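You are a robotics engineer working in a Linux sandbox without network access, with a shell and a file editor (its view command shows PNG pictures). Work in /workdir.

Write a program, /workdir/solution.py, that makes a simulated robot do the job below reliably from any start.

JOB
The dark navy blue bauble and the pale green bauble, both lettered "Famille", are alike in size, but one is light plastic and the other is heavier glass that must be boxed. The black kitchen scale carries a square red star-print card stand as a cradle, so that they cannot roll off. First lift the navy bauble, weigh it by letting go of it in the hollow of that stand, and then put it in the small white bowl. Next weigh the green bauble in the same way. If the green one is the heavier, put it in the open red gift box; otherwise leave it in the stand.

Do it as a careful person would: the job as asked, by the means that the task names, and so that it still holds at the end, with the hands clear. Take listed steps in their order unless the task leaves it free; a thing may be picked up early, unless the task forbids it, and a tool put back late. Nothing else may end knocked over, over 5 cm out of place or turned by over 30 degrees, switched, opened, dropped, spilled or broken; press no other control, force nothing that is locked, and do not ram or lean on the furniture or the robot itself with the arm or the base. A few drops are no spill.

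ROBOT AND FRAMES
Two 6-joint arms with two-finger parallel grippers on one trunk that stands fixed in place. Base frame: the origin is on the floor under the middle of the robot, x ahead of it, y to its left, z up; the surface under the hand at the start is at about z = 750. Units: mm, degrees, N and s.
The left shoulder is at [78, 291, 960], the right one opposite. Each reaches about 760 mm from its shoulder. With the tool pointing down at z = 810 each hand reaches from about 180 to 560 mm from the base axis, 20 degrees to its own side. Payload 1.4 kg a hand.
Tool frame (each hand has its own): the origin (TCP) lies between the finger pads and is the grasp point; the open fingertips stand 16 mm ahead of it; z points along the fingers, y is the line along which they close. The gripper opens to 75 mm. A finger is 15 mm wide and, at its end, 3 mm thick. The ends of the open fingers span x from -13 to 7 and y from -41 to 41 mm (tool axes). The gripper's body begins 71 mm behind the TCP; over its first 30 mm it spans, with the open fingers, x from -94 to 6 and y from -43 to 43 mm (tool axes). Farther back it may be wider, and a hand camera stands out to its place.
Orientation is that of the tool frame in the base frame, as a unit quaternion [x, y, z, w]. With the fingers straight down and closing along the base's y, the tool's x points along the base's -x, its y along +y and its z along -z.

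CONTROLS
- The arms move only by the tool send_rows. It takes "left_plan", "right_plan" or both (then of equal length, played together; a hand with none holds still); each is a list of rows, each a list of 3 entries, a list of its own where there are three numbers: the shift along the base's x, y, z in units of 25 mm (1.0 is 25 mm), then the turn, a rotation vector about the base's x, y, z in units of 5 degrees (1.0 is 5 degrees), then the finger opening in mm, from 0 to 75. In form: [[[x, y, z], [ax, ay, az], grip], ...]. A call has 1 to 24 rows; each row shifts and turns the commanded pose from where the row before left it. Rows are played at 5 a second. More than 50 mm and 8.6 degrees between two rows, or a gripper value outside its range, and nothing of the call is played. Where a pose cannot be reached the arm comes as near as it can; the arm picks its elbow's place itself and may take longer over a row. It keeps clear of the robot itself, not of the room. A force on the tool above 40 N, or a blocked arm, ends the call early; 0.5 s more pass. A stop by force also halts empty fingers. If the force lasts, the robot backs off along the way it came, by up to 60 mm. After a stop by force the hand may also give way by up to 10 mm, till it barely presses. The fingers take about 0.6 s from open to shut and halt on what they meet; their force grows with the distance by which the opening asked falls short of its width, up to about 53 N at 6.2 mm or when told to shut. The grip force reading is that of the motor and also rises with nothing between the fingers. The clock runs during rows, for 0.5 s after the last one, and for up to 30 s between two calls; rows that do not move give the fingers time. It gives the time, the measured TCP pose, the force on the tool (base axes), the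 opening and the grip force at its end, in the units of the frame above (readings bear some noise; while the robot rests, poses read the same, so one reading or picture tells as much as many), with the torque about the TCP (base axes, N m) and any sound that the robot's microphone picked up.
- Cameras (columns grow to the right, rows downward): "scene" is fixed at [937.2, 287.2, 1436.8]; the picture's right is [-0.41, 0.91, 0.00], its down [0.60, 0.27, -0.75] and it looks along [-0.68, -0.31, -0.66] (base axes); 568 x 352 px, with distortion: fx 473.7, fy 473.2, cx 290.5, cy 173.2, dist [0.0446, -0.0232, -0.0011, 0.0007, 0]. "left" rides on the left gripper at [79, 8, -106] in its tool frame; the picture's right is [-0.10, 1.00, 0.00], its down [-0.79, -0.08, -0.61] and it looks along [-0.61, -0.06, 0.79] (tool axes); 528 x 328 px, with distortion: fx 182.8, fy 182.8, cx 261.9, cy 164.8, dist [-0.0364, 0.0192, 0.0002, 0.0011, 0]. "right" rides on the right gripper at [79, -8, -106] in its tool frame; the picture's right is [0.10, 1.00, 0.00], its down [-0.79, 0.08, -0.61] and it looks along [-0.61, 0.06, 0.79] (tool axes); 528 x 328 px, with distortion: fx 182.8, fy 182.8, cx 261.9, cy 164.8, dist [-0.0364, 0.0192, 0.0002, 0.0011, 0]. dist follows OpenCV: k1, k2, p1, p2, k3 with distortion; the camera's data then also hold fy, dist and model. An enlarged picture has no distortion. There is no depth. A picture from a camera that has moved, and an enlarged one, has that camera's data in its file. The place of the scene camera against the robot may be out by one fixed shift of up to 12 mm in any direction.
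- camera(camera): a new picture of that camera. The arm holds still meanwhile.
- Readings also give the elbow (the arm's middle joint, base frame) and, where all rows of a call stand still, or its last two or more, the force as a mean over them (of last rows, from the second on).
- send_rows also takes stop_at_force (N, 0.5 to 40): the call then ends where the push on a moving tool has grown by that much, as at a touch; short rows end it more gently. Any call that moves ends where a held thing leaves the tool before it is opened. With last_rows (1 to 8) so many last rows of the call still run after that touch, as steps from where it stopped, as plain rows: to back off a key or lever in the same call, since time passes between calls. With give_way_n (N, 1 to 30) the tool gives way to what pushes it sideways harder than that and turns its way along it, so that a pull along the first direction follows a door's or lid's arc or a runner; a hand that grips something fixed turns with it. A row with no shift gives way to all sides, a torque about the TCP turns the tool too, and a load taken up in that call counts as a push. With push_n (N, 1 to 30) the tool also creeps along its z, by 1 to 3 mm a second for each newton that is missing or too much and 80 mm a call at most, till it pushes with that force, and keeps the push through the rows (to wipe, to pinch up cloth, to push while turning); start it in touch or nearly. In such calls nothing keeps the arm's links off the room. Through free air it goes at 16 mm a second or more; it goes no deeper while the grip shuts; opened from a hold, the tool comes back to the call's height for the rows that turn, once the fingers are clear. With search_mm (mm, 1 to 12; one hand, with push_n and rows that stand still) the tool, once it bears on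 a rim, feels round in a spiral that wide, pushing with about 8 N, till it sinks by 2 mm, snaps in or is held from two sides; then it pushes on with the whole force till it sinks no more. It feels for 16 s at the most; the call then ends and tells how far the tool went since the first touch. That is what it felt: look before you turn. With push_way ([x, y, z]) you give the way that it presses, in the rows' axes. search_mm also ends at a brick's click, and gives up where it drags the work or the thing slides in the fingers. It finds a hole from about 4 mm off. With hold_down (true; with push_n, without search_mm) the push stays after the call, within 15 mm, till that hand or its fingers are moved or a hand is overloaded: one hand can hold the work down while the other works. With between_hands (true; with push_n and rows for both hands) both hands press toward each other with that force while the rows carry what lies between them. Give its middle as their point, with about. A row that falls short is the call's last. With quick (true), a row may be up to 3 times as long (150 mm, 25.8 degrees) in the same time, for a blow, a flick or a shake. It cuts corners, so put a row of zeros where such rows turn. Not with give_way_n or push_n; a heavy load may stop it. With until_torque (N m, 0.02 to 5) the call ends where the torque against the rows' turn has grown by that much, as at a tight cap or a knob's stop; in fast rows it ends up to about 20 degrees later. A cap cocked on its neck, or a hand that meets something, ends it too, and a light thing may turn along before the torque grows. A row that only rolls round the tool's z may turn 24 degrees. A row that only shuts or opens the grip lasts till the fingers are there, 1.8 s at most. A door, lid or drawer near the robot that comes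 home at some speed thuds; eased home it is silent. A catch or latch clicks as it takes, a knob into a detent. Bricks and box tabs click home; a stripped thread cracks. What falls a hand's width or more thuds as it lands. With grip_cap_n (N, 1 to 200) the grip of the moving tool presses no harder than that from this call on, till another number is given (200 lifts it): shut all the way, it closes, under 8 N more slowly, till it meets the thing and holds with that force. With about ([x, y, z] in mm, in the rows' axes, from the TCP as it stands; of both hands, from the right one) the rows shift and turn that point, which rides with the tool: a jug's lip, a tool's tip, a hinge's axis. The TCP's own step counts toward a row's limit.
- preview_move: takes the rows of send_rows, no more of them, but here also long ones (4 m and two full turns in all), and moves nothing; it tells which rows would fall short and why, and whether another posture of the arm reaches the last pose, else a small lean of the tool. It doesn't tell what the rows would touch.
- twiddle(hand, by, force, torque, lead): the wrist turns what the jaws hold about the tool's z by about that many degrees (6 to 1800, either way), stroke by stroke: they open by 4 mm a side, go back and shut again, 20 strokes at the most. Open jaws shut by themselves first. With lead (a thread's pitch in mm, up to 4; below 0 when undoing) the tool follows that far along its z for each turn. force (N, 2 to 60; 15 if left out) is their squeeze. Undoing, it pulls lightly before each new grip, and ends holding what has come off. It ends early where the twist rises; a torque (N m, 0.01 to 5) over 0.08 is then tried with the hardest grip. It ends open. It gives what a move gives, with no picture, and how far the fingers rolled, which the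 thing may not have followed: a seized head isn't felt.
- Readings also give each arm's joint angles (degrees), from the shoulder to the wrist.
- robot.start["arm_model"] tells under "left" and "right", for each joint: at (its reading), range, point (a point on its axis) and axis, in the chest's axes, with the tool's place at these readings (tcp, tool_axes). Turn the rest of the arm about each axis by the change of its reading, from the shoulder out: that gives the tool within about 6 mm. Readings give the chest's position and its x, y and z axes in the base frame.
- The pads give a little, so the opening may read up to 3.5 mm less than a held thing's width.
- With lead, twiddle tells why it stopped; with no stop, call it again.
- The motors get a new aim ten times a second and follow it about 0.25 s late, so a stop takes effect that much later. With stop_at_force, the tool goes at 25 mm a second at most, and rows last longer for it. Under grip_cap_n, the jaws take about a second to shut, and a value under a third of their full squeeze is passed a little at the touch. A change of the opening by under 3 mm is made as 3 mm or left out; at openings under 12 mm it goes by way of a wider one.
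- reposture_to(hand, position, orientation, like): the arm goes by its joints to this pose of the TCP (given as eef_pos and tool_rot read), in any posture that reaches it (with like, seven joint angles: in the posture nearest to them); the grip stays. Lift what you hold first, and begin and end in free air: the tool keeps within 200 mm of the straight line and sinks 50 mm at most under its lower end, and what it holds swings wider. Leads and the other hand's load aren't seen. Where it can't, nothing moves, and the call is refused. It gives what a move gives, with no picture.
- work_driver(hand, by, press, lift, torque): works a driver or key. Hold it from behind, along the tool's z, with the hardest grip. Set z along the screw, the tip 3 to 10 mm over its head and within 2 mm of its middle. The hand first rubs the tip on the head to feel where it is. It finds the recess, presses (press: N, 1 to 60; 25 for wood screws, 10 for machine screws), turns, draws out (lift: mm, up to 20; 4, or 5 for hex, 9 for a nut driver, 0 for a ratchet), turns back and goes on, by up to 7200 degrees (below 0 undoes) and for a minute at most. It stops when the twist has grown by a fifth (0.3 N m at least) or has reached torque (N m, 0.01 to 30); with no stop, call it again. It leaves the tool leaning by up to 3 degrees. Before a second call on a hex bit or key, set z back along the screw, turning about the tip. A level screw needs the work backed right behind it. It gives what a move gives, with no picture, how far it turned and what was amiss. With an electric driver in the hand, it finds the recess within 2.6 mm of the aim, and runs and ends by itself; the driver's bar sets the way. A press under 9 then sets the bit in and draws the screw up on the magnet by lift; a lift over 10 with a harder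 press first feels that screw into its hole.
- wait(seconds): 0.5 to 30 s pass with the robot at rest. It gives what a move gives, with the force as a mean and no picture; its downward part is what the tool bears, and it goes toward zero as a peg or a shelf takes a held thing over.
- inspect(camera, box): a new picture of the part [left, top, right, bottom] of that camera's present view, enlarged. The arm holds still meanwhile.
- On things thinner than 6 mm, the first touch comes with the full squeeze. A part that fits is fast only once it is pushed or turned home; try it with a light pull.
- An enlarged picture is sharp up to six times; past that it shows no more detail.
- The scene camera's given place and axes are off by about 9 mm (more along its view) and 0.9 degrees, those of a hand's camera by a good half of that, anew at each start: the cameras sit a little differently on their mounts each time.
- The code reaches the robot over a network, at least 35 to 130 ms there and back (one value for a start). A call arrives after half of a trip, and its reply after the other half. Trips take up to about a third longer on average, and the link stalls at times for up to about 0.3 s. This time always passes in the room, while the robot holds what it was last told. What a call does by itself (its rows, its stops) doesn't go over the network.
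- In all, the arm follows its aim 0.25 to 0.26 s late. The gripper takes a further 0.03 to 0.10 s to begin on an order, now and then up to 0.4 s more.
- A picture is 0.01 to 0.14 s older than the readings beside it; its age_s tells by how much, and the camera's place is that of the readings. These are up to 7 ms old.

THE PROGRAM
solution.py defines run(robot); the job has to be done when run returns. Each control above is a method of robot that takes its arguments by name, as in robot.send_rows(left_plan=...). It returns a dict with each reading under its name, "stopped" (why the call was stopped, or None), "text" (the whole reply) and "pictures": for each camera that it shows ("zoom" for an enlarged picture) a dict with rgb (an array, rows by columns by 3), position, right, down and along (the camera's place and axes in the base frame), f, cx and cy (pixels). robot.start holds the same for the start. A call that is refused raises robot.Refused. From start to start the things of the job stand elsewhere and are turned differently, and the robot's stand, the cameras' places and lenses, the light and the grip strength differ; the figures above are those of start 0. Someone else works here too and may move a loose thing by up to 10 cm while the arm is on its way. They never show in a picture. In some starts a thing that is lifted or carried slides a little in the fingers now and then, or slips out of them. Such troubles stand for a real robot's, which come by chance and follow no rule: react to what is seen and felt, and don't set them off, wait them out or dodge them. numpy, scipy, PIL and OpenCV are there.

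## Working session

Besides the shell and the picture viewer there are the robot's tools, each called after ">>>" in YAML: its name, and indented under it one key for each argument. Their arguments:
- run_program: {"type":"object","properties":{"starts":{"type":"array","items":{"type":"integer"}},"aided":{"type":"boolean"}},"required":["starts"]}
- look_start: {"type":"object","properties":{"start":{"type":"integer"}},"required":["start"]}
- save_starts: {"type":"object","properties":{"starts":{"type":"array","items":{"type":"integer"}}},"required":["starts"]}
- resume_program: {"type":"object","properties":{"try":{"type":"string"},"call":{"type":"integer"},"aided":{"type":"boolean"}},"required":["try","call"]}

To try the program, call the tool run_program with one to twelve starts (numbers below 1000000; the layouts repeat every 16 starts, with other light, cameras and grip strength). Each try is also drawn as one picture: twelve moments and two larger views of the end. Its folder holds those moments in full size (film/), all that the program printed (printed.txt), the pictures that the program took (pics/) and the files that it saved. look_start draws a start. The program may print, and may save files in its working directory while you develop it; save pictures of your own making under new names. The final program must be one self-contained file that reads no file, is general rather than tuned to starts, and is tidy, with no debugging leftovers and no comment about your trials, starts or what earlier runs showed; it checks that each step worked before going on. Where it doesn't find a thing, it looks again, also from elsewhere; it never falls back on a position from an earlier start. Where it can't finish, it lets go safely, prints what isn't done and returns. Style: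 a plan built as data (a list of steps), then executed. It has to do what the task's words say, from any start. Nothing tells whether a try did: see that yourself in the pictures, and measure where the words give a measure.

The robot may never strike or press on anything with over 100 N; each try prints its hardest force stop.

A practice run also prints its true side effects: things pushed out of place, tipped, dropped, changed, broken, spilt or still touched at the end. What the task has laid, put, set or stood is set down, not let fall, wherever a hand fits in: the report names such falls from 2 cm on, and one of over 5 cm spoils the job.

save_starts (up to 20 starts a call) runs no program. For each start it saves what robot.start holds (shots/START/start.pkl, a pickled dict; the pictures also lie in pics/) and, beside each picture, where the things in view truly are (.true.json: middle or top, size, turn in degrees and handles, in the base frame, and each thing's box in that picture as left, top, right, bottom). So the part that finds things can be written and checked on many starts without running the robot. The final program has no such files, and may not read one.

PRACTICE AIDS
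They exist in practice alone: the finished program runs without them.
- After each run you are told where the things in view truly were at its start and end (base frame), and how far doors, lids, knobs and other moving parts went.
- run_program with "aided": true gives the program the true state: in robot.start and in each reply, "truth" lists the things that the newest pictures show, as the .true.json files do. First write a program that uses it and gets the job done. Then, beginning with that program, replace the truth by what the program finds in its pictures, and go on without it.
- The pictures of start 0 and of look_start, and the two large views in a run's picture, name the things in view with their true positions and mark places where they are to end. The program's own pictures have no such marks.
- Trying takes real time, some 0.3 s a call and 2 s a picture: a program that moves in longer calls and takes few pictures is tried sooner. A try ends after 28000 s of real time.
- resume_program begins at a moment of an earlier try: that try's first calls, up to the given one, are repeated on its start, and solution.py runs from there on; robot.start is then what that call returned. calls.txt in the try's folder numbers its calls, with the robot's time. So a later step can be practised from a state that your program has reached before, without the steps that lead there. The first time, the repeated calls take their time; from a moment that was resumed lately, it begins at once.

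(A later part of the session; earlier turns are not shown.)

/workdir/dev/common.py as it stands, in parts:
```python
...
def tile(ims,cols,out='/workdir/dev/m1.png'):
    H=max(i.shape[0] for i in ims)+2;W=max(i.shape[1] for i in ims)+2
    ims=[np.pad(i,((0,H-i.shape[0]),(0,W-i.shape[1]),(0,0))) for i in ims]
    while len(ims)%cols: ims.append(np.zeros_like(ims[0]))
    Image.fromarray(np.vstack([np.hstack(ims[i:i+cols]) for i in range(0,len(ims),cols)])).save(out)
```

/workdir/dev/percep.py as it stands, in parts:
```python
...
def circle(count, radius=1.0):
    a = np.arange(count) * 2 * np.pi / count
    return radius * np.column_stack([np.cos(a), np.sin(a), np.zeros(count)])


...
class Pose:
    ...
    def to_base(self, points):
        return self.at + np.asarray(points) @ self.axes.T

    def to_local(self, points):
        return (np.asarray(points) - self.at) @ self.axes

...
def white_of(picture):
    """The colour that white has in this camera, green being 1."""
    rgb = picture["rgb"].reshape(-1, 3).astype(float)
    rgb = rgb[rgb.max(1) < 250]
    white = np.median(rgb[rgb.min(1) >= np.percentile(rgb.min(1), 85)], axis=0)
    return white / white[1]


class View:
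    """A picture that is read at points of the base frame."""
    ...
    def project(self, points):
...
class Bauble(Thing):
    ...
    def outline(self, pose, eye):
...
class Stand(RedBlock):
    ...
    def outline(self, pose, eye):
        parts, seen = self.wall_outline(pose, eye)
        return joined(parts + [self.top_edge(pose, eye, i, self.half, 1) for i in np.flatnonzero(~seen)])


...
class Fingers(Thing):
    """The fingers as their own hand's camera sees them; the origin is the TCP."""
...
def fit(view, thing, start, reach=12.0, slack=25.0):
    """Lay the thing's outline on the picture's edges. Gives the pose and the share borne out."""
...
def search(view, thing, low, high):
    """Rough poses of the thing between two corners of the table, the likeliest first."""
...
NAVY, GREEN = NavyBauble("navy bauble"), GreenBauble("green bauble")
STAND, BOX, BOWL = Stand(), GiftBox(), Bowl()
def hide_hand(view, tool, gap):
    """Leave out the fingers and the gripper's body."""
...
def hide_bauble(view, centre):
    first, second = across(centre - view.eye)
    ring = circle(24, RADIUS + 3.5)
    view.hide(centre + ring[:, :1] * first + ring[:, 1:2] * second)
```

View /workdir/dev/m1.png

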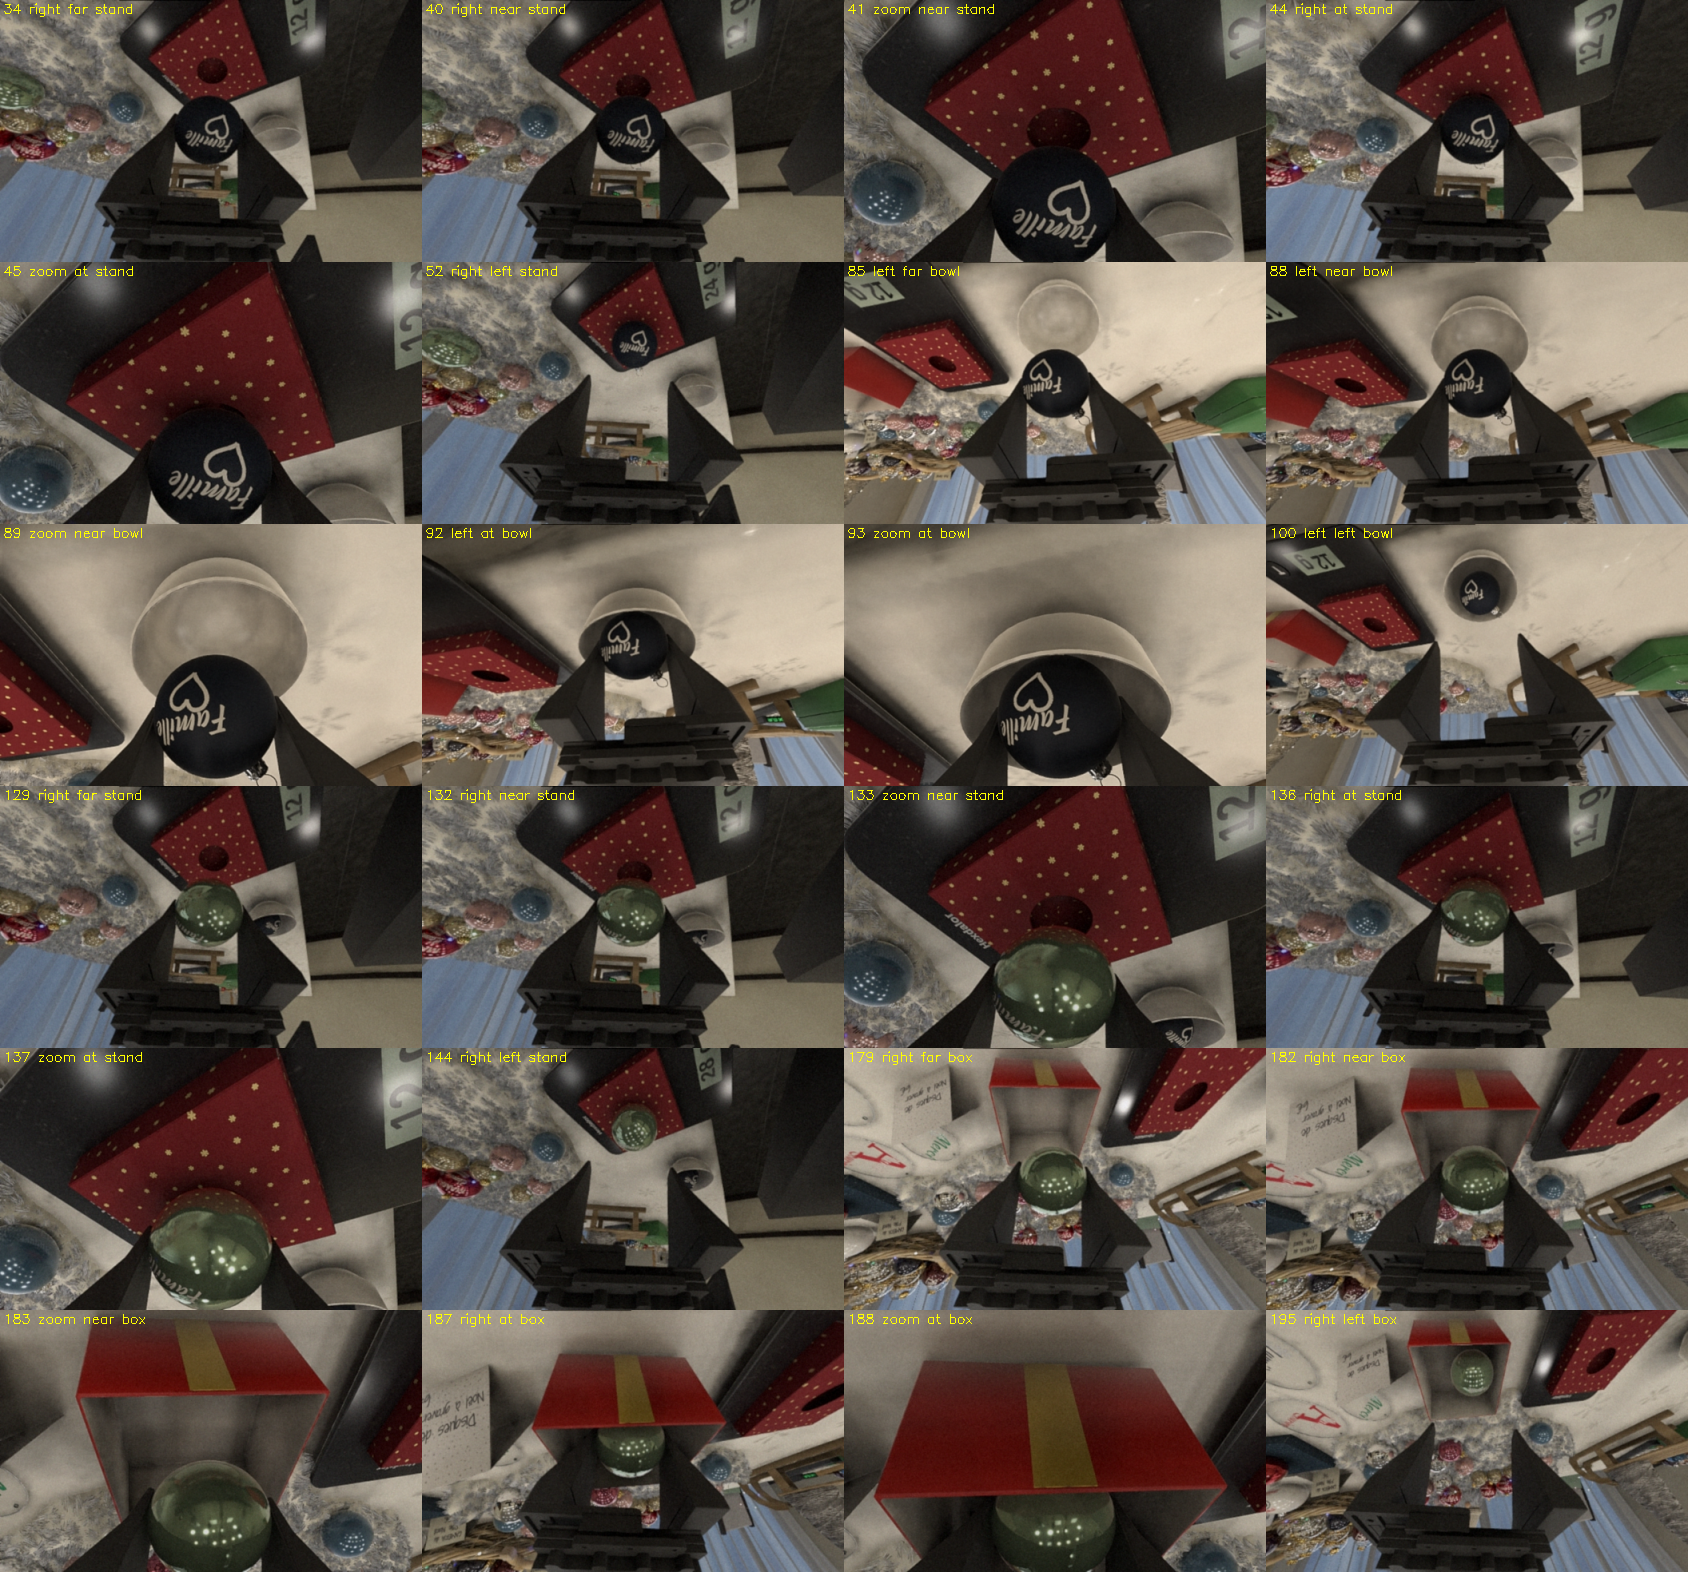

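```bash
cd /workdir/dev; cat > t_tgt.py <<'EOF'
from common import *
from percep import *
import sys,time
ims=[]
def truth_of(r):
    t=r['truth'];return t['things'] if isinstance(t,dict) else t
for run in ['004_start0','005_start1','005_start3','005_start10','005_start14']:
    L=pickle.load(open(f'../runs/{run}/log.pkl','rb'))
    W={};S={};cur=None;held=None
    for name,tag,k,r,prev in L:
        if name=='camera' and tag=='park': W[k['camera']]=white_of(r['pictures'][k['camera']])
        if name not in('inspect','camera') or k['camera']=='scene' or tag in('display','scale'): continue
        h=k['camera'];p=r['pictures']['zoom' if name=='inspect' else h]
        if name=='camera': rd=r; T=truth_of(r)
        gap=rd[h+'_finger_gap']
        tool=Pose(np.array(rd[h+'_eef_pos']),Rotation.from_quat(rd[h+'_tool_rot']).as_matrix())
        if tag=='park':
            if name=='inspect': S[h]=tool.to_local(fit(View(p,W[h]),Fingers(gap),tool,14,10)[0].at)
            continue
        v=View(p,W[h],-tool.axes@S[h]);hide_hand(v,tool,gap)
        a,b=tag.split()
        if b in('navy','green'):
            cur=b
            if a=='lifted' and name=='inspect':
                th=NAVY if cur=='navy' else GREEN
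                pose,sup=fit(v,th,Pose(tool.to_base([0,0,5]),np.eye(3)),10,25);held=tool.to_local(pose.at)
                if sup<.85: held=np.array([0,0,5.])
            continue
        if a=='left':continue
        th={'stand':STAND,'box':BOX,'bowl':BOWL}[b]
        ball=tool.to_base(held);hide_bauble(v,ball)
        t0=time.time()
        f=search(v,th,ball[:2]-100,ball[:2]+100)
        if not f: print(run,tag,'none');continue
        pose,sup=fit(v,th,f[0][0],14,25)
        pose,sup=fit(v,th,pose,5,25)
        nm={'stand':'star-print card stand','box':'gift box','bowl':'weighing bowl'}[b]
        tt=[t for t in T if t['name']==nm and 'centre' in t]
        bb=[np.array(t['centre']) for t in T if t['name']=='bauble']
        bb=min(bb,key=lambda c:np.linalg.norm(c-ball))
        if tt:
            c=np.array(tt[0]['centre'])+[0,0,tt[0]['size'][2]/2]
            if np.linalg.norm(bb-ball)<40:
                print(run,h[0],cur,tag,name[:3],f'like {f[0][1]:.2f} sup {sup:.2f} rel',pose.at-ball,'true',c-bb,'err',pose.at-ball-(c-bb),'tilt',np.degrees(pose.axes[:2,2]),f'{time.time()-t0:.1f}s')
        im=p['rgb'].copy();im[v.hidden>0]//=2
        for u in v.project(th.outline(pose,v.eye)[0]): cv2.circle(im,tuple(int(round(a)) for a in u),1,(0,255,255),-1)
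        if run==sys.argv[1]: ims.append(im)
tile(ims[:20],4)
EOF
python t_tgt.py 005_start1
```

```text
Traceback (most recent call last):
  File "/workdir/dev/t_tgt.py", line 15, in <module>
    gap=rd[h+'_finger_gap']
        ~~^^^^^^^^^^^^^^^^^
KeyError: 'left_finger_gap'
```

View /workdir/dev/m1.png

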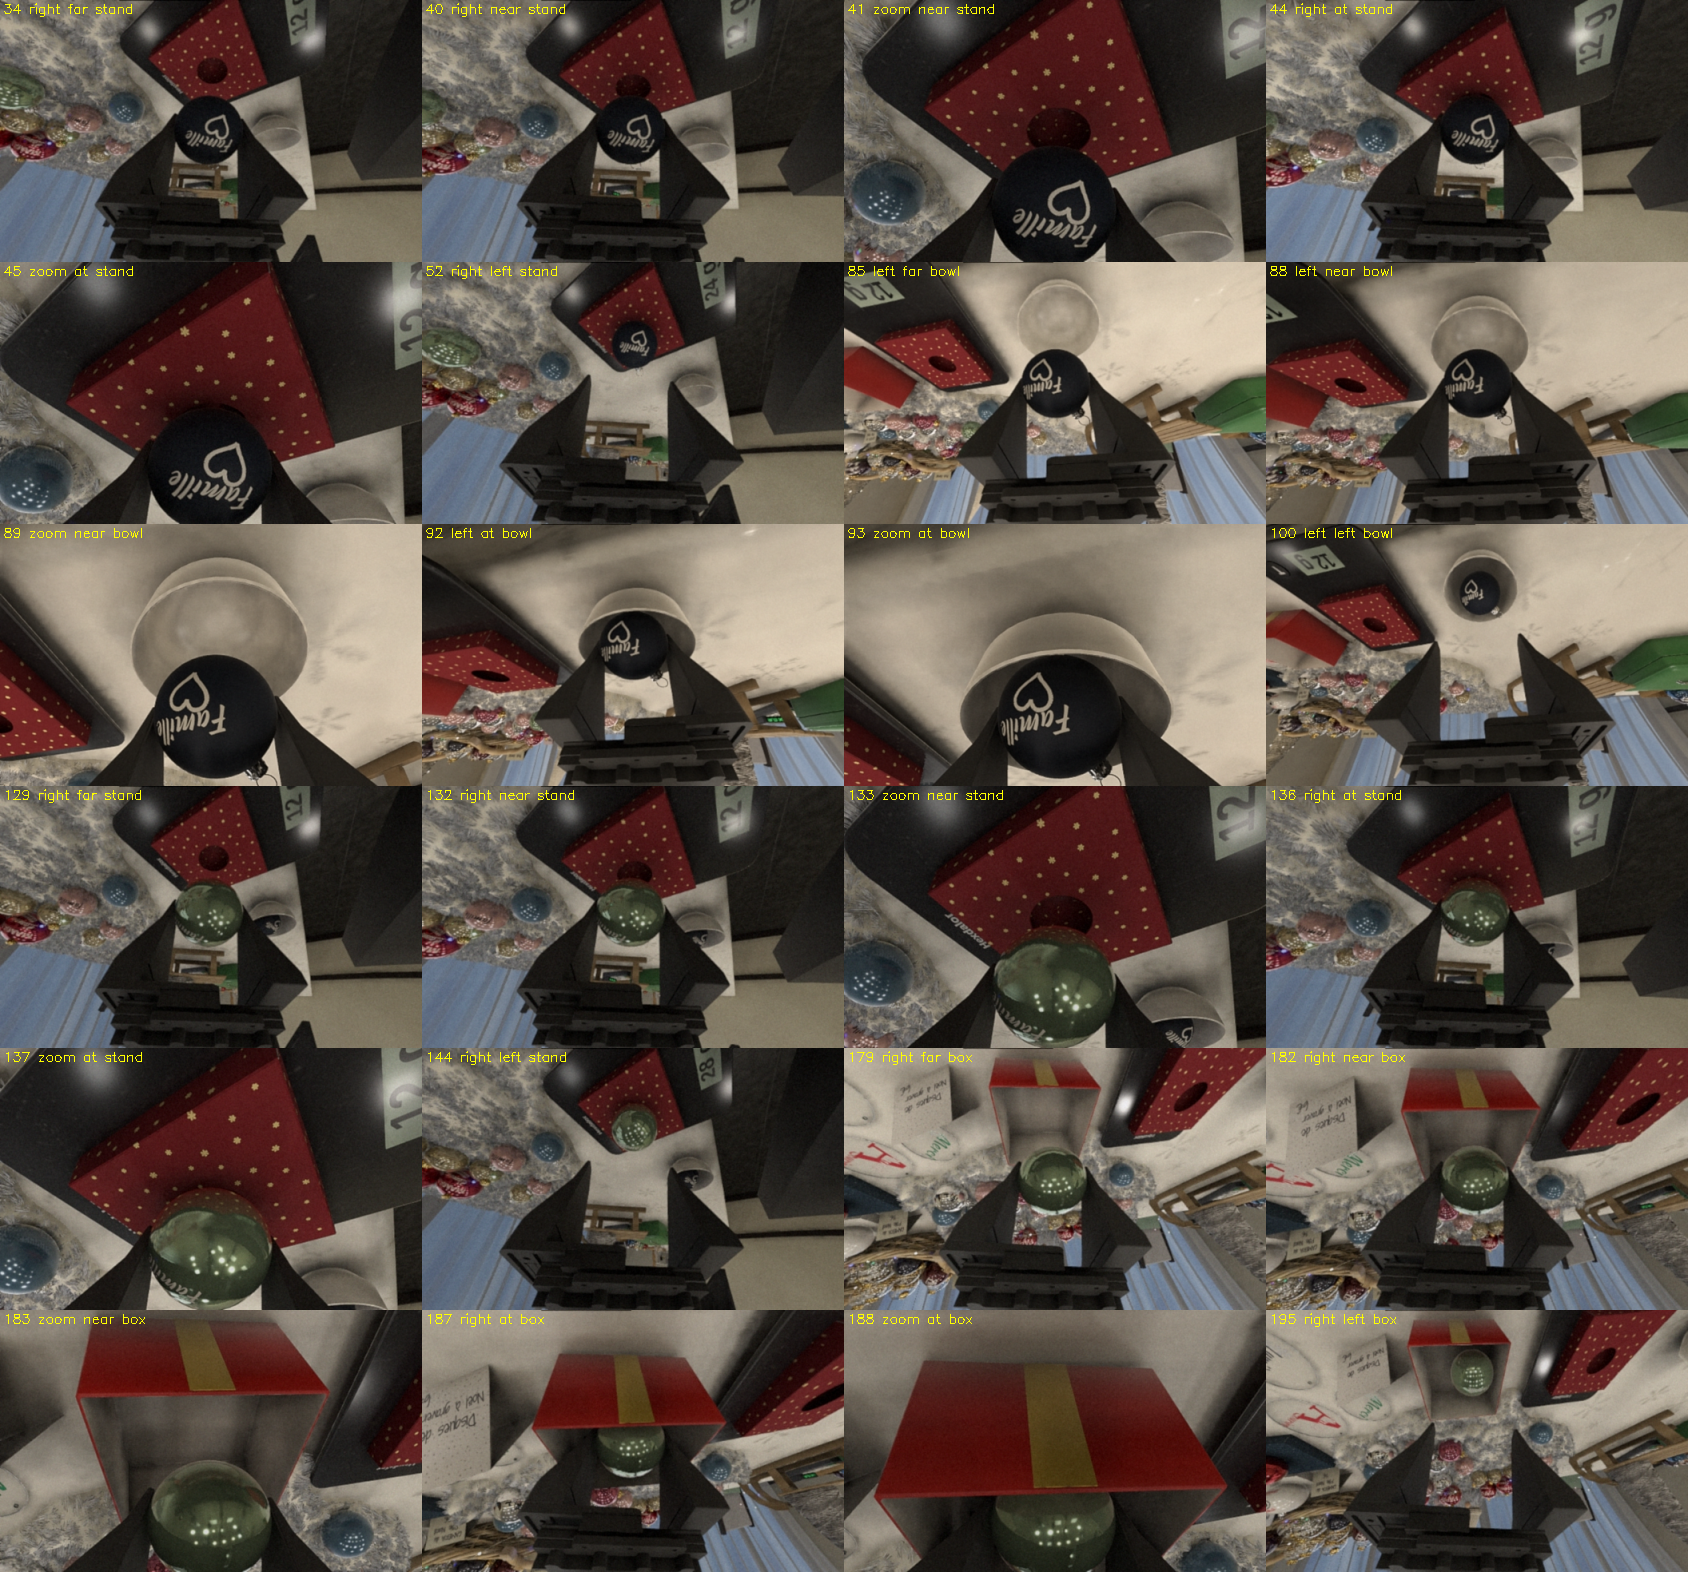

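```bash
cd /workdir/dev; sed -i "s/if name=='camera': rd=r; T=truth_of(r)/rd=prev\n        if name=='camera': T=truth_of(r)/" t_tgt.py; python t_tgt.py 005_start1; python - <<'EOF'
import pickle
L=pickle.load(open('../runs/005_start1/log.pkl','rb'))
for n,t,k,r,p in L[:40]:
    if n=='camera': print(r.keys(), r['text'], {a:b for a,b in list(r['pictures'].values())[0].items() if a!='rgb'}); break
for n,t,k,r,p in L[:40]:
    if n=='send_rows': print(r.keys(), r['text']); break
EOF
```

```text
004_start0 r navy far stand cam like 0.61 sup 1.00 rel [ -1.4  -2.7 -87.5] true [  2.   -4.  -86.5] err [-3.4  1.3 -1. ] tilt [1.7 0.7] 0.1s
004_start0 r navy near stand cam like 0.50 sup 1.00 rel [ -2.   -2.4 -52.9] true [  2.   -4.  -52.5] err [-4.   1.6 -0.4] tilt [1.1 1.6] 0.1s
004_start0 r navy near stand ins like 0.48 sup 1.00 rel [ -1.9  -2.5 -52.8] true [  2.   -4.  -52.5] err [-3.9  1.5 -0.3] tilt [1.8 1.9] 0.1s
004_start0 r navy at stand cam like 0.47 sup 1.00 rel [ -0.4  -3.1 -26. ] true [  2.   -4.  -25.5] err [-2.4  0.9 -0.5] tilt [1.4 1.9] 0.1s
004_start0 r navy at stand ins like 0.46 sup 1.00 rel [ -0.2  -2.9 -25.9] true [  2.   -4.  -25.5] err [-2.2  1.1 -0.4] tilt [2.2 2.5] 0.1s
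004_start0 l navy far bowl cam like 0.50 sup 1.00 rel [ -2.6   2.3 -83.5] true [  2.    3.  -87.5] err [-4.6 -0.7  4. ] tilt [2.1 0.6] 0.1s
004_start0 l navy near bowl cam like 0.30 sup 1.00 rel [ -3.6   1.6 -40.5] true [  0.    1.  -44.5] err [-3.6  0.6  4. ] tilt [2.9 0.6] 0.1s
004_start0 l navy near bowl ins like 0.27 sup 1.00 rel [ -3.7   1.8 -40. ] true [  0.    1.  -44.5] err [-3.7  0.8  4.5] tilt [2.6 0.6] 0.1s
004_start0 l navy at bowl cam like 0.17 sup 0.84 rel [-45.1 -20.6   2.1] true [-1.   0.  -0.5] err [-44.1 -20.6   2.6] tilt [ 2.4 -1.9] 0.1s
004_start0 l navy at bowl ins like 0.15 sup 0.89 rel [-37.3 -13.6  10.7] true [-1.   0.  -0.5] err [-36.3 -13.6  11.2] tilt [ 4.4 -4.1] 0.1s
004_start0 r green far stand cam like 0.61 sup 1.00 rel [ -5.7  -2.3 -94.9] true [ -2.   -2.  -97.5] err [-3.7 -0.3  2.6] tilt [2.  1.3] 0.1s
004_start0 r green near stand cam like 0.52 sup 1.00 rel [ -1.1  -4.4 -48.1] true [  1.   -4.  -50.5] err [-2.1 -0.4  2.4] tilt [1.5 1.4] 0.1s
004_start0 r green near stand ins like 0.47 sup 1.00 rel [ -1.3  -4.3 -47.6] true [  1.   -4.  -50.5] err [-2.3 -0.3  2.9] tilt [1.8 1.9] 0.1s
004_start0 r green at stand cam like 0.48 sup 1.00 rel [ -0.6  -3.7 -23.9] true [  2.   -4.  -25.5] err [-2.6  0.3  1.6] tilt [1.5 1.9] 0.1s
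004_start0 r green at stand ins like 0.46 sup 1.00 rel [ -0.8  -3.9 -23.5] true [  2.   -4.  -25.5] err [-2.8  0.1  2. ] tilt [1.9 2.1] 0.1s
004_start0 r green far box cam like 0.72 sup 0.98 rel [ -2.1  -2.  -64.2] true [  1.  -4. -62.] err [-3.1  2.  -2.2] tilt [ 2.5 -0.7] 0.1s
004_start0 r green near box cam like 0.55 sup 0.97 rel [  0.6  -1.4 -24.8] true [  2.  -3. -24.] err [-1.4  1.6 -0.8] tilt [ 2.7 -0.7] 0.1s
004_start0 r green near box ins like 0.55 sup 1.00 rel [  0.4  -1.4 -23.9] true [  2.  -3. -24.] err [-1.6  1.6  0.1] tilt [ 2.5 -0.9] 0.1s
004_start0 r green at box cam like 0.33 sup 1.00 rel [ 4.6 -6.1 22.5] true [ 4. -7. 23.] err [ 0.6  0.9 -0.5] tilt [ 2.7 -0.7] 0.1s
004_start0 r green at box ins like 0.20 sup 1.00 rel [ 4.3 -6.2 23.1] true [ 4. -7. 23.] err [0.3 0.8 0.1] tilt [ 2.7 -0.8] 0.1s
005_start1 r navy far stand cam like 0.68 sup 1.00 rel [ -0.7   2.6 -90.3] true [  1.    1.  -91.5] err [-1.7  1.6  1.2] tilt [0.2 0.9] 0.1s
005_start1 r navy near stand cam like 0.55 sup 1.00 rel [ -1.2  -0.3 -53.1] true [  0.   -1.  -55.5] err [-1.2  0.7  2.4] tilt [0.6 1.7] 0.1s
005_start1 r navy near stand ins like 0.47 sup 1.00 rel [ -2.   -0.2 -52.7] true [  0.   -1.  -55.5] err [-2.   0.8  2.8] tilt [0.1 1.9] 0.1s
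005_start1 r navy at stand cam like 0.48 sup 1.00 rel [ -1.1   0.8 -28.7] true [  0.    0.  -30.5] err [-1.1  0.8  1.8] tilt [-0.7  1.4] 0.1s
005_start1 r navy at stand ins like 0.46 sup 1.00 rel [ -1.3   0.6 -28.4] true [  0.    0.  -30.5] err [-1.3  0.6  2.1] tilt [0.1 2. ] 0.1s
005_start1 l navy far bowl cam like 0.42 sup 1.00 rel [  2.6   5.9 -81.1] true [  3.    2.  -84.5] err [-0.4  3.9  3.4] tilt [-1.2 -1.2] 0.1s
005_start1 l navy near bowl cam like 0.27 sup 1.00 rel [ -0.1   3.  -35.5] true [  1.    1.  -39.5] err [-1.1  2.   4. ] tilt [ 0.  -1.1] 0.1s
005_start1 l navy near bowl ins like 0.23 sup 1.00 rel [ -0.4   3.  -34.7] true [  1.    1.  -39.5] err [-1.4  2.   4.8] tilt [ 0.1 -1.7] 0.1s
005_start1 l navy at bowl cam like 0.16 sup 0.64 rel [-67.4  73.4  16.2] true [1.  1.  5.5] err [-68.4  72.4  10.7] tilt [-0.4  0.4] 0.1s
005_start1 l navy at bowl ins like 0.14 sup 0.90 rel [-33.1 -12.5  20.6] true [1.  1.  5.5] err [-34.1 -13.5  15.1] tilt [-0.7 -4.8] 0.1s
005_start1 r green far stand cam like 0.56 sup 1.00 rel [ -0.2   4.  -85.4] true [  2.    5.  -88.5] err [-2.2 -1.   3.1] tilt [-0.6  1.7] 0.1s
005_start1 r green near stand cam like 0.50 sup 1.00 rel [ -1.9  -0.5 -48.6] true [  0.    1.  -51.5] err [-1.9 -1.5  2.9] tilt [-0.   1.6] 0.1s
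005_start1 r green near stand ins like 0.44 sup 1.00 rel [ -1.9  -0.5 -48.6] true [  0.    1.  -51.5] err [-1.9 -1.5  2.9] tilt [0.2 1.6] 0.1s
005_start1 r green at stand cam like 0.50 sup 1.00 rel [ -1.6  -1.  -23.7] true [  0.    1.  -27.5] err [-1.6 -2.   3.8] tilt [0.3 1.9] 0.1s
005_start1 r green at stand ins like 0.47 sup 1.00 rel [ -2.5  -1.2 -23.5] true [  0.    1.  -27.5] err [-2.5 -2.2  4. ] tilt [-0.4  1.4] 0.1s
005_start1 r green far box cam like 0.70 sup 0.93 rel [ -4.1   2.4 -66.4] true [ -2.   2. -65.] err [-2.1  0.4 -1.4] tilt [ 1.1 -0.4] 0.2s
005_start1 r green near box cam like 0.63 sup 0.95 rel [ -5.9   0.8 -24. ] true [ -3.   1. -24.] err [-2.9 -0.2 -0. ] tilt [ 1.1 -0.4] 0.1s
005_start1 r green near box ins like 0.64 sup 0.99 rel [ -6.1   0.2 -22.8] true [ -3.   1. -24.] err [-3.1 -0.8  1.2] tilt [ 0.9 -0.6] 0.2s
005_start1 r green at box cam like 0.28 sup 0.00 rel [-52.  -76.   25.7] true [-3. -3. 25.] err [-49.  -73.    0.7] tilt [0. 0.] 0.1s
005_start1 r green at box ins like 0.25 sup 0.00 rel [-36.   84.   25.7] true [-3. -3. 25.] err [-33.   87.    0.7] tilt [ 0. -0.] 0.1s
005_start3 r navy far stand cam like 0.64 sup 1.00 rel [  1.3   1.1 -90.8] true [  2.   -1.  -92.5] err [-0.7  2.1  1.7] tilt [-0.2  1.2] 0.1s
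005_start3 r navy near stand cam like 0.51 sup 1.00 rel [  1.2  -0.2 -52.1] true [  2.   -1.  -54.5] err [-0.8  0.8  2.4] tilt [0.2 1.9] 0.1s
005_start3 r navy near stand ins like 0.50 sup 1.00 rel [  1.1  -0.4 -52.2] true [  2.   -1.  -54.5] err [-0.9  0.6  2.3] tilt [-0.3  1.4] 0.1s
005_start3 r navy at stand cam like 0.50 sup 1.00 rel [  1.1  -0.9 -26.9] true [  2.   -2.  -29.5] err [-0.9  1.1  2.6] tilt [-0.2  1.9] 0.1s
005_start3 r navy at stand ins like 0.45 sup 1.00 rel [  0.9  -1.  -26.9] true [  2.   -2.  -29.5] err [-1.1  1.   2.6] tilt [-0.4  1.8] 0.1s
005_start3 l navy far bowl cam like 0.47 sup 1.00 rel [ -0.8  -3.1 -82.5] true [  3.   -3.  -88.5] err [-3.8 -0.1  6. ] tilt [2.5 0.7] 0.1s
005_start3 l navy near bowl cam like 0.27 sup 1.00 rel [  1.   -2.6 -36.8] true [  4.   -4.  -41.5] err [-3.   1.4  4.7] tilt [1.9 2.6] 0.1s
005_start3 l navy near bowl ins like 0.25 sup 1.00 rel [  1.   -2.5 -36.8] true [  4.   -4.  -41.5] err [-3.   1.5  4.7] tilt [1.4 2. ] 0.1s
005_start3 l navy at bowl cam like 0.15 sup 0.64 rel [35.5 98.4 13.8] true [ 3.  -4.   2.5] err [ 32.5 102.4  11.3] tilt [0.8 5.4] 0.1s
005_start3 l navy at bowl ins like 0.10 sup 0.99 rel [-29.9  -6.3  -2.6] true [ 3.  -4.   2.5] err [-32.9  -2.3  -5.1] tilt [-0.7 -6.7] 0.1s
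005_start10 r navy far stand cam like 0.56 sup 1.00 rel [  5.   -5.3 -86.7] true [ 11.   -3.  -87.5] err [-6.  -2.3  0.8] tilt [1.9 2.9] 0.1s
005_start10 r navy near stand cam like 0.48 sup 1.00 rel [  6.1  -5.3 -51.8] true [ 10.   -4.  -53.5] err [-3.9 -1.3  1.7] tilt [1.6 2.5] 0.1s
005_start10 r navy near stand ins like 0.48 sup 1.00 rel [  6.5  -4.9 -51.7] true [ 10.   -4.  -53.5] err [-3.5 -0.9  1.8] tilt [3.  3.7] 0.1s
005_start10 r navy at stand cam like 0.51 sup 1.00 rel [  5.9  -5.4 -27.7] true [  8.   -6.  -28.5] err [-2.1  0.6  0.8] tilt [2.  2.6] 0.1s
005_start10 r navy at stand ins like 0.46 sup 1.00 rel [  6.3  -5.7 -27.6] true [  8.   -6.  -28.5] err [-1.7  0.3  0.9] tilt [2.9 3.2] 0.1s
005_start10 l navy far bowl cam like 0.45 sup 0.97 rel [ -4.7   1.2 -83.1] true [  1.    1.  -89.5] err [-5.7  0.2  6.4] tilt [ 3.3 -0.5] 0.1s
005_start10 l navy near bowl cam like 0.27 sup 1.00 rel [ -4.2   1.1 -37.6] true [  0.    1.  -42.5] err [-4.2  0.1  4.9] tilt [2.5 1.1] 0.1s
005_start10 l navy near bowl ins like 0.25 sup 1.00 rel [ -3.3   1.4 -39.6] true [  0.    1.  -42.5] err [-3.3  0.4  2.9] tilt [ 1.8 -0.3] 0.1s
005_start10 l navy at bowl cam like 0.16 sup 0.75 rel [31.  92.1 11.7] true [-1.   1.   1.5] err [32.  91.1 10.2] tilt [2.5 1.2] 0.1s
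005_start10 l navy at bowl ins like 0.13 sup 0.99 rel [-28.6  -6.9  -1.7] true [-1.   1.   1.5] err [-27.6  -7.9  -3.2] tilt [ 6.2 -8.2] 0.1s
005_start10 r green far stand cam like 0.57 sup 1.00 rel [  1.  -13.4 -83.3] true [  8.  -11.  -85.5] err [-7.  -2.4  2.2] tilt [2.2 3.3] 0.1s
005_start10 r green near stand cam like 0.59 sup 1.00 rel [  2.2 -13.7 -46. ] true [  7.  -13.  -47.5] err [-4.8 -0.7  1.5] tilt [2.3 3. ] 0.1s
005_start10 r green near stand ins like 0.53 sup 1.00 rel [  1.9 -13.4 -45.3] true [  7.  -13.  -47.5] err [-5.1 -0.4  2.2] tilt [2.9 4.2] 0.1s
005_start10 r green at stand cam like 0.46 sup 1.00 rel [  2.3 -11.4 -26. ] true [  6.  -11.  -25.5] err [-3.7 -0.4 -0.5] tilt [2.9 3.5] 0.1s
005_start10 r green at stand ins like 0.41 sup 1.00 rel [  2.8 -11.4 -25.9] true [  6.  -11.  -25.5] err [-3.2 -0.4 -0.4] tilt [3.3 3.4] 0.1s
005_start10 r green far box cam like 0.67 sup 0.95 rel [  9.6  -8.3 -65.6] true [ 12.  -8. -63.] err [-2.4 -0.3 -2.6] tilt [3.8 0.9] 0.1s
005_start10 r green near box cam like 0.60 sup 1.00 rel [ 11.9  -5.4 -24.4] true [ 12.  -6. -23.] err [-0.1  0.6 -1.4] tilt [3.8 1.2] 0.1s
005_start10 r green near box ins like 0.53 sup 1.00 rel [ 11.9  -5.6 -23.3] true [ 12.  -6. -23.] err [-0.1  0.4 -0.3] tilt [3.4 0.6] 0.1s
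005_start10 r green at box cam like 0.32 sup 0.42 rel [ -1.9 -42.8  42.2] true [12. -4. 22.] err [-13.9 -38.8  20.2] tilt [ 2.8 -0.5] 0.1s
005_start10 r green at box ins like 0.35 sup 1.00 rel [15.4 -2.1 21.7] true [12. -4. 22.] err [ 3.4  1.9 -0.3] tilt [4.  1.2] 0.1s
005_start14 r navy far stand cam like 0.65 sup 1.00 rel [ -6.3   6.7 -93.1] true [  -5.    -2.  -109.5] err [-1.3  8.7 16.4] tilt [ 1.4 -0.1] 0.1s
005_start14 r navy near stand cam like 0.56 sup 0.96 rel [ -3.   16.  -51.1] true [ -4.    0.  -64.5] err [ 1.  16.  13.4] tilt [0.8 4.8] 0.1s
005_start14 r navy near stand ins like 0.49 sup 0.95 rel [ -3.1  16.3 -51.2] true [ -4.    0.  -64.5] err [ 0.9 16.3 13.3] tilt [1.  4.6] 0.1s
005_start14 r navy at stand cam like 0.51 sup 1.00 rel [ -2.3   5.  -23.3] true [ -4.   -1.  -40.5] err [ 1.7  6.  17.2] tilt [1.5 0.2] 0.1s
005_start14 r navy at stand ins like 0.47 sup 1.00 rel [ -2.2   5.  -23.1] true [ -4.   -1.  -40.5] err [ 1.8  6.  17.4] tilt [ 1.3 -0.1] 0.1s
005_start14 l navy far bowl cam like 0.49 sup 1.00 rel [ -8.9  -5.9 -85.9] true [ -3.   -3.  -89.5] err [-5.9 -2.9  3.6] tilt [3.1 2.6] 0.1s
005_start14 l navy near bowl cam like 0.32 sup 1.00 rel [ -6.1  -3.2 -39.9] true [ -1.   -2.  -44.5] err [-5.1 -1.2  4.6] tilt [3.5 2.6] 0.1s
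005_start14 l navy near bowl ins like 0.32 sup 1.00 rel [ -6.4  -3.  -39.6] true [ -1.   -2.  -44.5] err [-5.4 -1.   4.9] tilt [3.7 2.7] 0.1s
005_start14 l navy at bowl cam like 0.15 sup 0.99 rel [-29.4 -12.1  16.3] true [-3.  -2.   0.5] err [-26.4 -10.1  15.8] tilt [ 1.4 -7.6] 0.1s
005_start14 l navy at bowl ins like 0.11 sup 0.94 rel [-38.2 -20.9  11.1] true [-3.  -2.   0.5] err [-35.2 -18.9  10.6] tilt [ 1.1 -4.5] 0.1s
005_start14 r green far stand cam like 0.73 sup 0.96 rel [ -8.7  10.  -92.7] true [ -5.    1.  -95.5] err [-3.7  9.   2.8] tilt [-0.7  3.7] 0.1s
005_start14 r green near stand cam like 0.55 sup 0.93 rel [ -3.9  12.6 -42.9] true [ -2.    3.  -45.5] err [-1.9  9.6  2.6] tilt [1.3 4.9] 0.1s
005_start14 r green near stand ins like 0.48 sup 0.94 rel [ -3.9  13.  -43.2] true [ -2.    3.  -45.5] err [-1.9 10.   2.3] tilt [1.7 4.9] 0.1s
005_start14 r green at stand cam like 0.53 sup 1.00 rel [ -5.4  -2.7 -21.1] true [ -4.    0.  -25.5] err [-1.4 -2.7  4.4] tilt [1.2 0.1] 0.1s
005_start14 r green at stand ins like 0.50 sup 1.00 rel [ -5.5  -2.8 -21. ] true [ -4.    0.  -25.5] err [-1.5 -2.8  4.5] tilt [1.5 0. ] 0.1s
005_start14 r green far box cam like 0.37 sup 0.16 rel [ 72.8 -36.4 -30.9] true [ -45. -198.  -54.] err [117.8 161.6  23.1] tilt [-1.2 -1.4] 0.1s
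005_start14 r green near box cam like 0.36 sup 0.23 rel [ 76.6 -22.3   5.1] true [ -43. -199.  -10.] err [119.6 176.7  15.1] tilt [ 1.1 -1.5] 0.2s
005_start14 r green near box ins like 0.39 sup 0.25 rel [ 58.3  -0.3 -18.5] true [ -43. -199.  -10.] err [101.3 198.7  -8.5] tilt [0.3 1.3] 0.2s
dict_keys(['stopped', 'text', 'taken', 'truth', 'pictures']) taken {'position': array([ 203.5,  337.1, 1084.2]), 'right': array([9.410e-02, 9.955e-01, 6.000e-04]), 'down': array([ 0.7871, -0.0747,  0.6123]), 'along': array([ 0.6096, -0.0571, -0.7906]), 'f': 182.8, 'cx': 261.9, 'cy': 164.8, 'fy': 182.8, 'dist': array([-0.0364,  0.0192,  0.0002,  0.0011,  0.    ]), 'model': 'radial', 'age_s': 0.127}
dict_keys(['stopped', 'text', 'time_s', 'left_eef_pos', 'left_tool_rot', 'left_force', 'left_torque', 'left_finger_gap', 'left_finger_force', 'left_joint angles', 'left_elbow', 'right_eef_pos', 'right_tool_rot', 'right_force', 'right_torque', 'right_finger_gap', 'right_finger_force', 'right_joint angles', 'right_elbow', "left joints allow a turn about the tool's z of", 'chest position', 'chest axes', 'truth', 'pictures']) time_s: 2.0
left_eef_pos: [283.5, 329.5, 978.9]
left_tool_rot: [-0.002, 1.0, 0.0, 0.001]
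left_force: [0.7, -1.2, -1.6]
left_torque: [0.0, -0.06, 0.08]
left_finger_gap: 75.0
left_finger_force: 0.1
left_joint angles: [-6.3, -0.8, 0.0, 105.6, 75.1, 90.0, -6.1]
left_elbow: [76.0, 301.8, 1224.1]
right_eef_pos: [343.6, -502.3, 954.1]
right_tool_rot: [0.001, 1.0, -0.008, 0.003]
right_force: [0.5, -0.2, 0.1]
right_torque: [-0.04, -0.01, 0.0]
right_finger_gap: 75.0
right_finger_force: 0.1
right_joint angles: [-31.4, 24.5, 0.0, 80.5, 74.2, 90.5, -31.3]
right_elbow: [171.0, -368.0, 1200.0]
left joints allow a turn about the tool's z of: [120.0, -130.0]
chest position: [-0.0, 0.1, 960.1]
chest axes: [[1.0, 0.0, 0.0], [0.0, 1.0, 0.0], [0.0, 0.0, 1.0]]
```

```bash
cd /workdir/dev; sed -i 's/tile(ims\[:20\],4)/tile(ims[:15],3)/' t_tgt.py; python t_tgt.py 005_start14 >/dev/null
```

```text
(no output)
```

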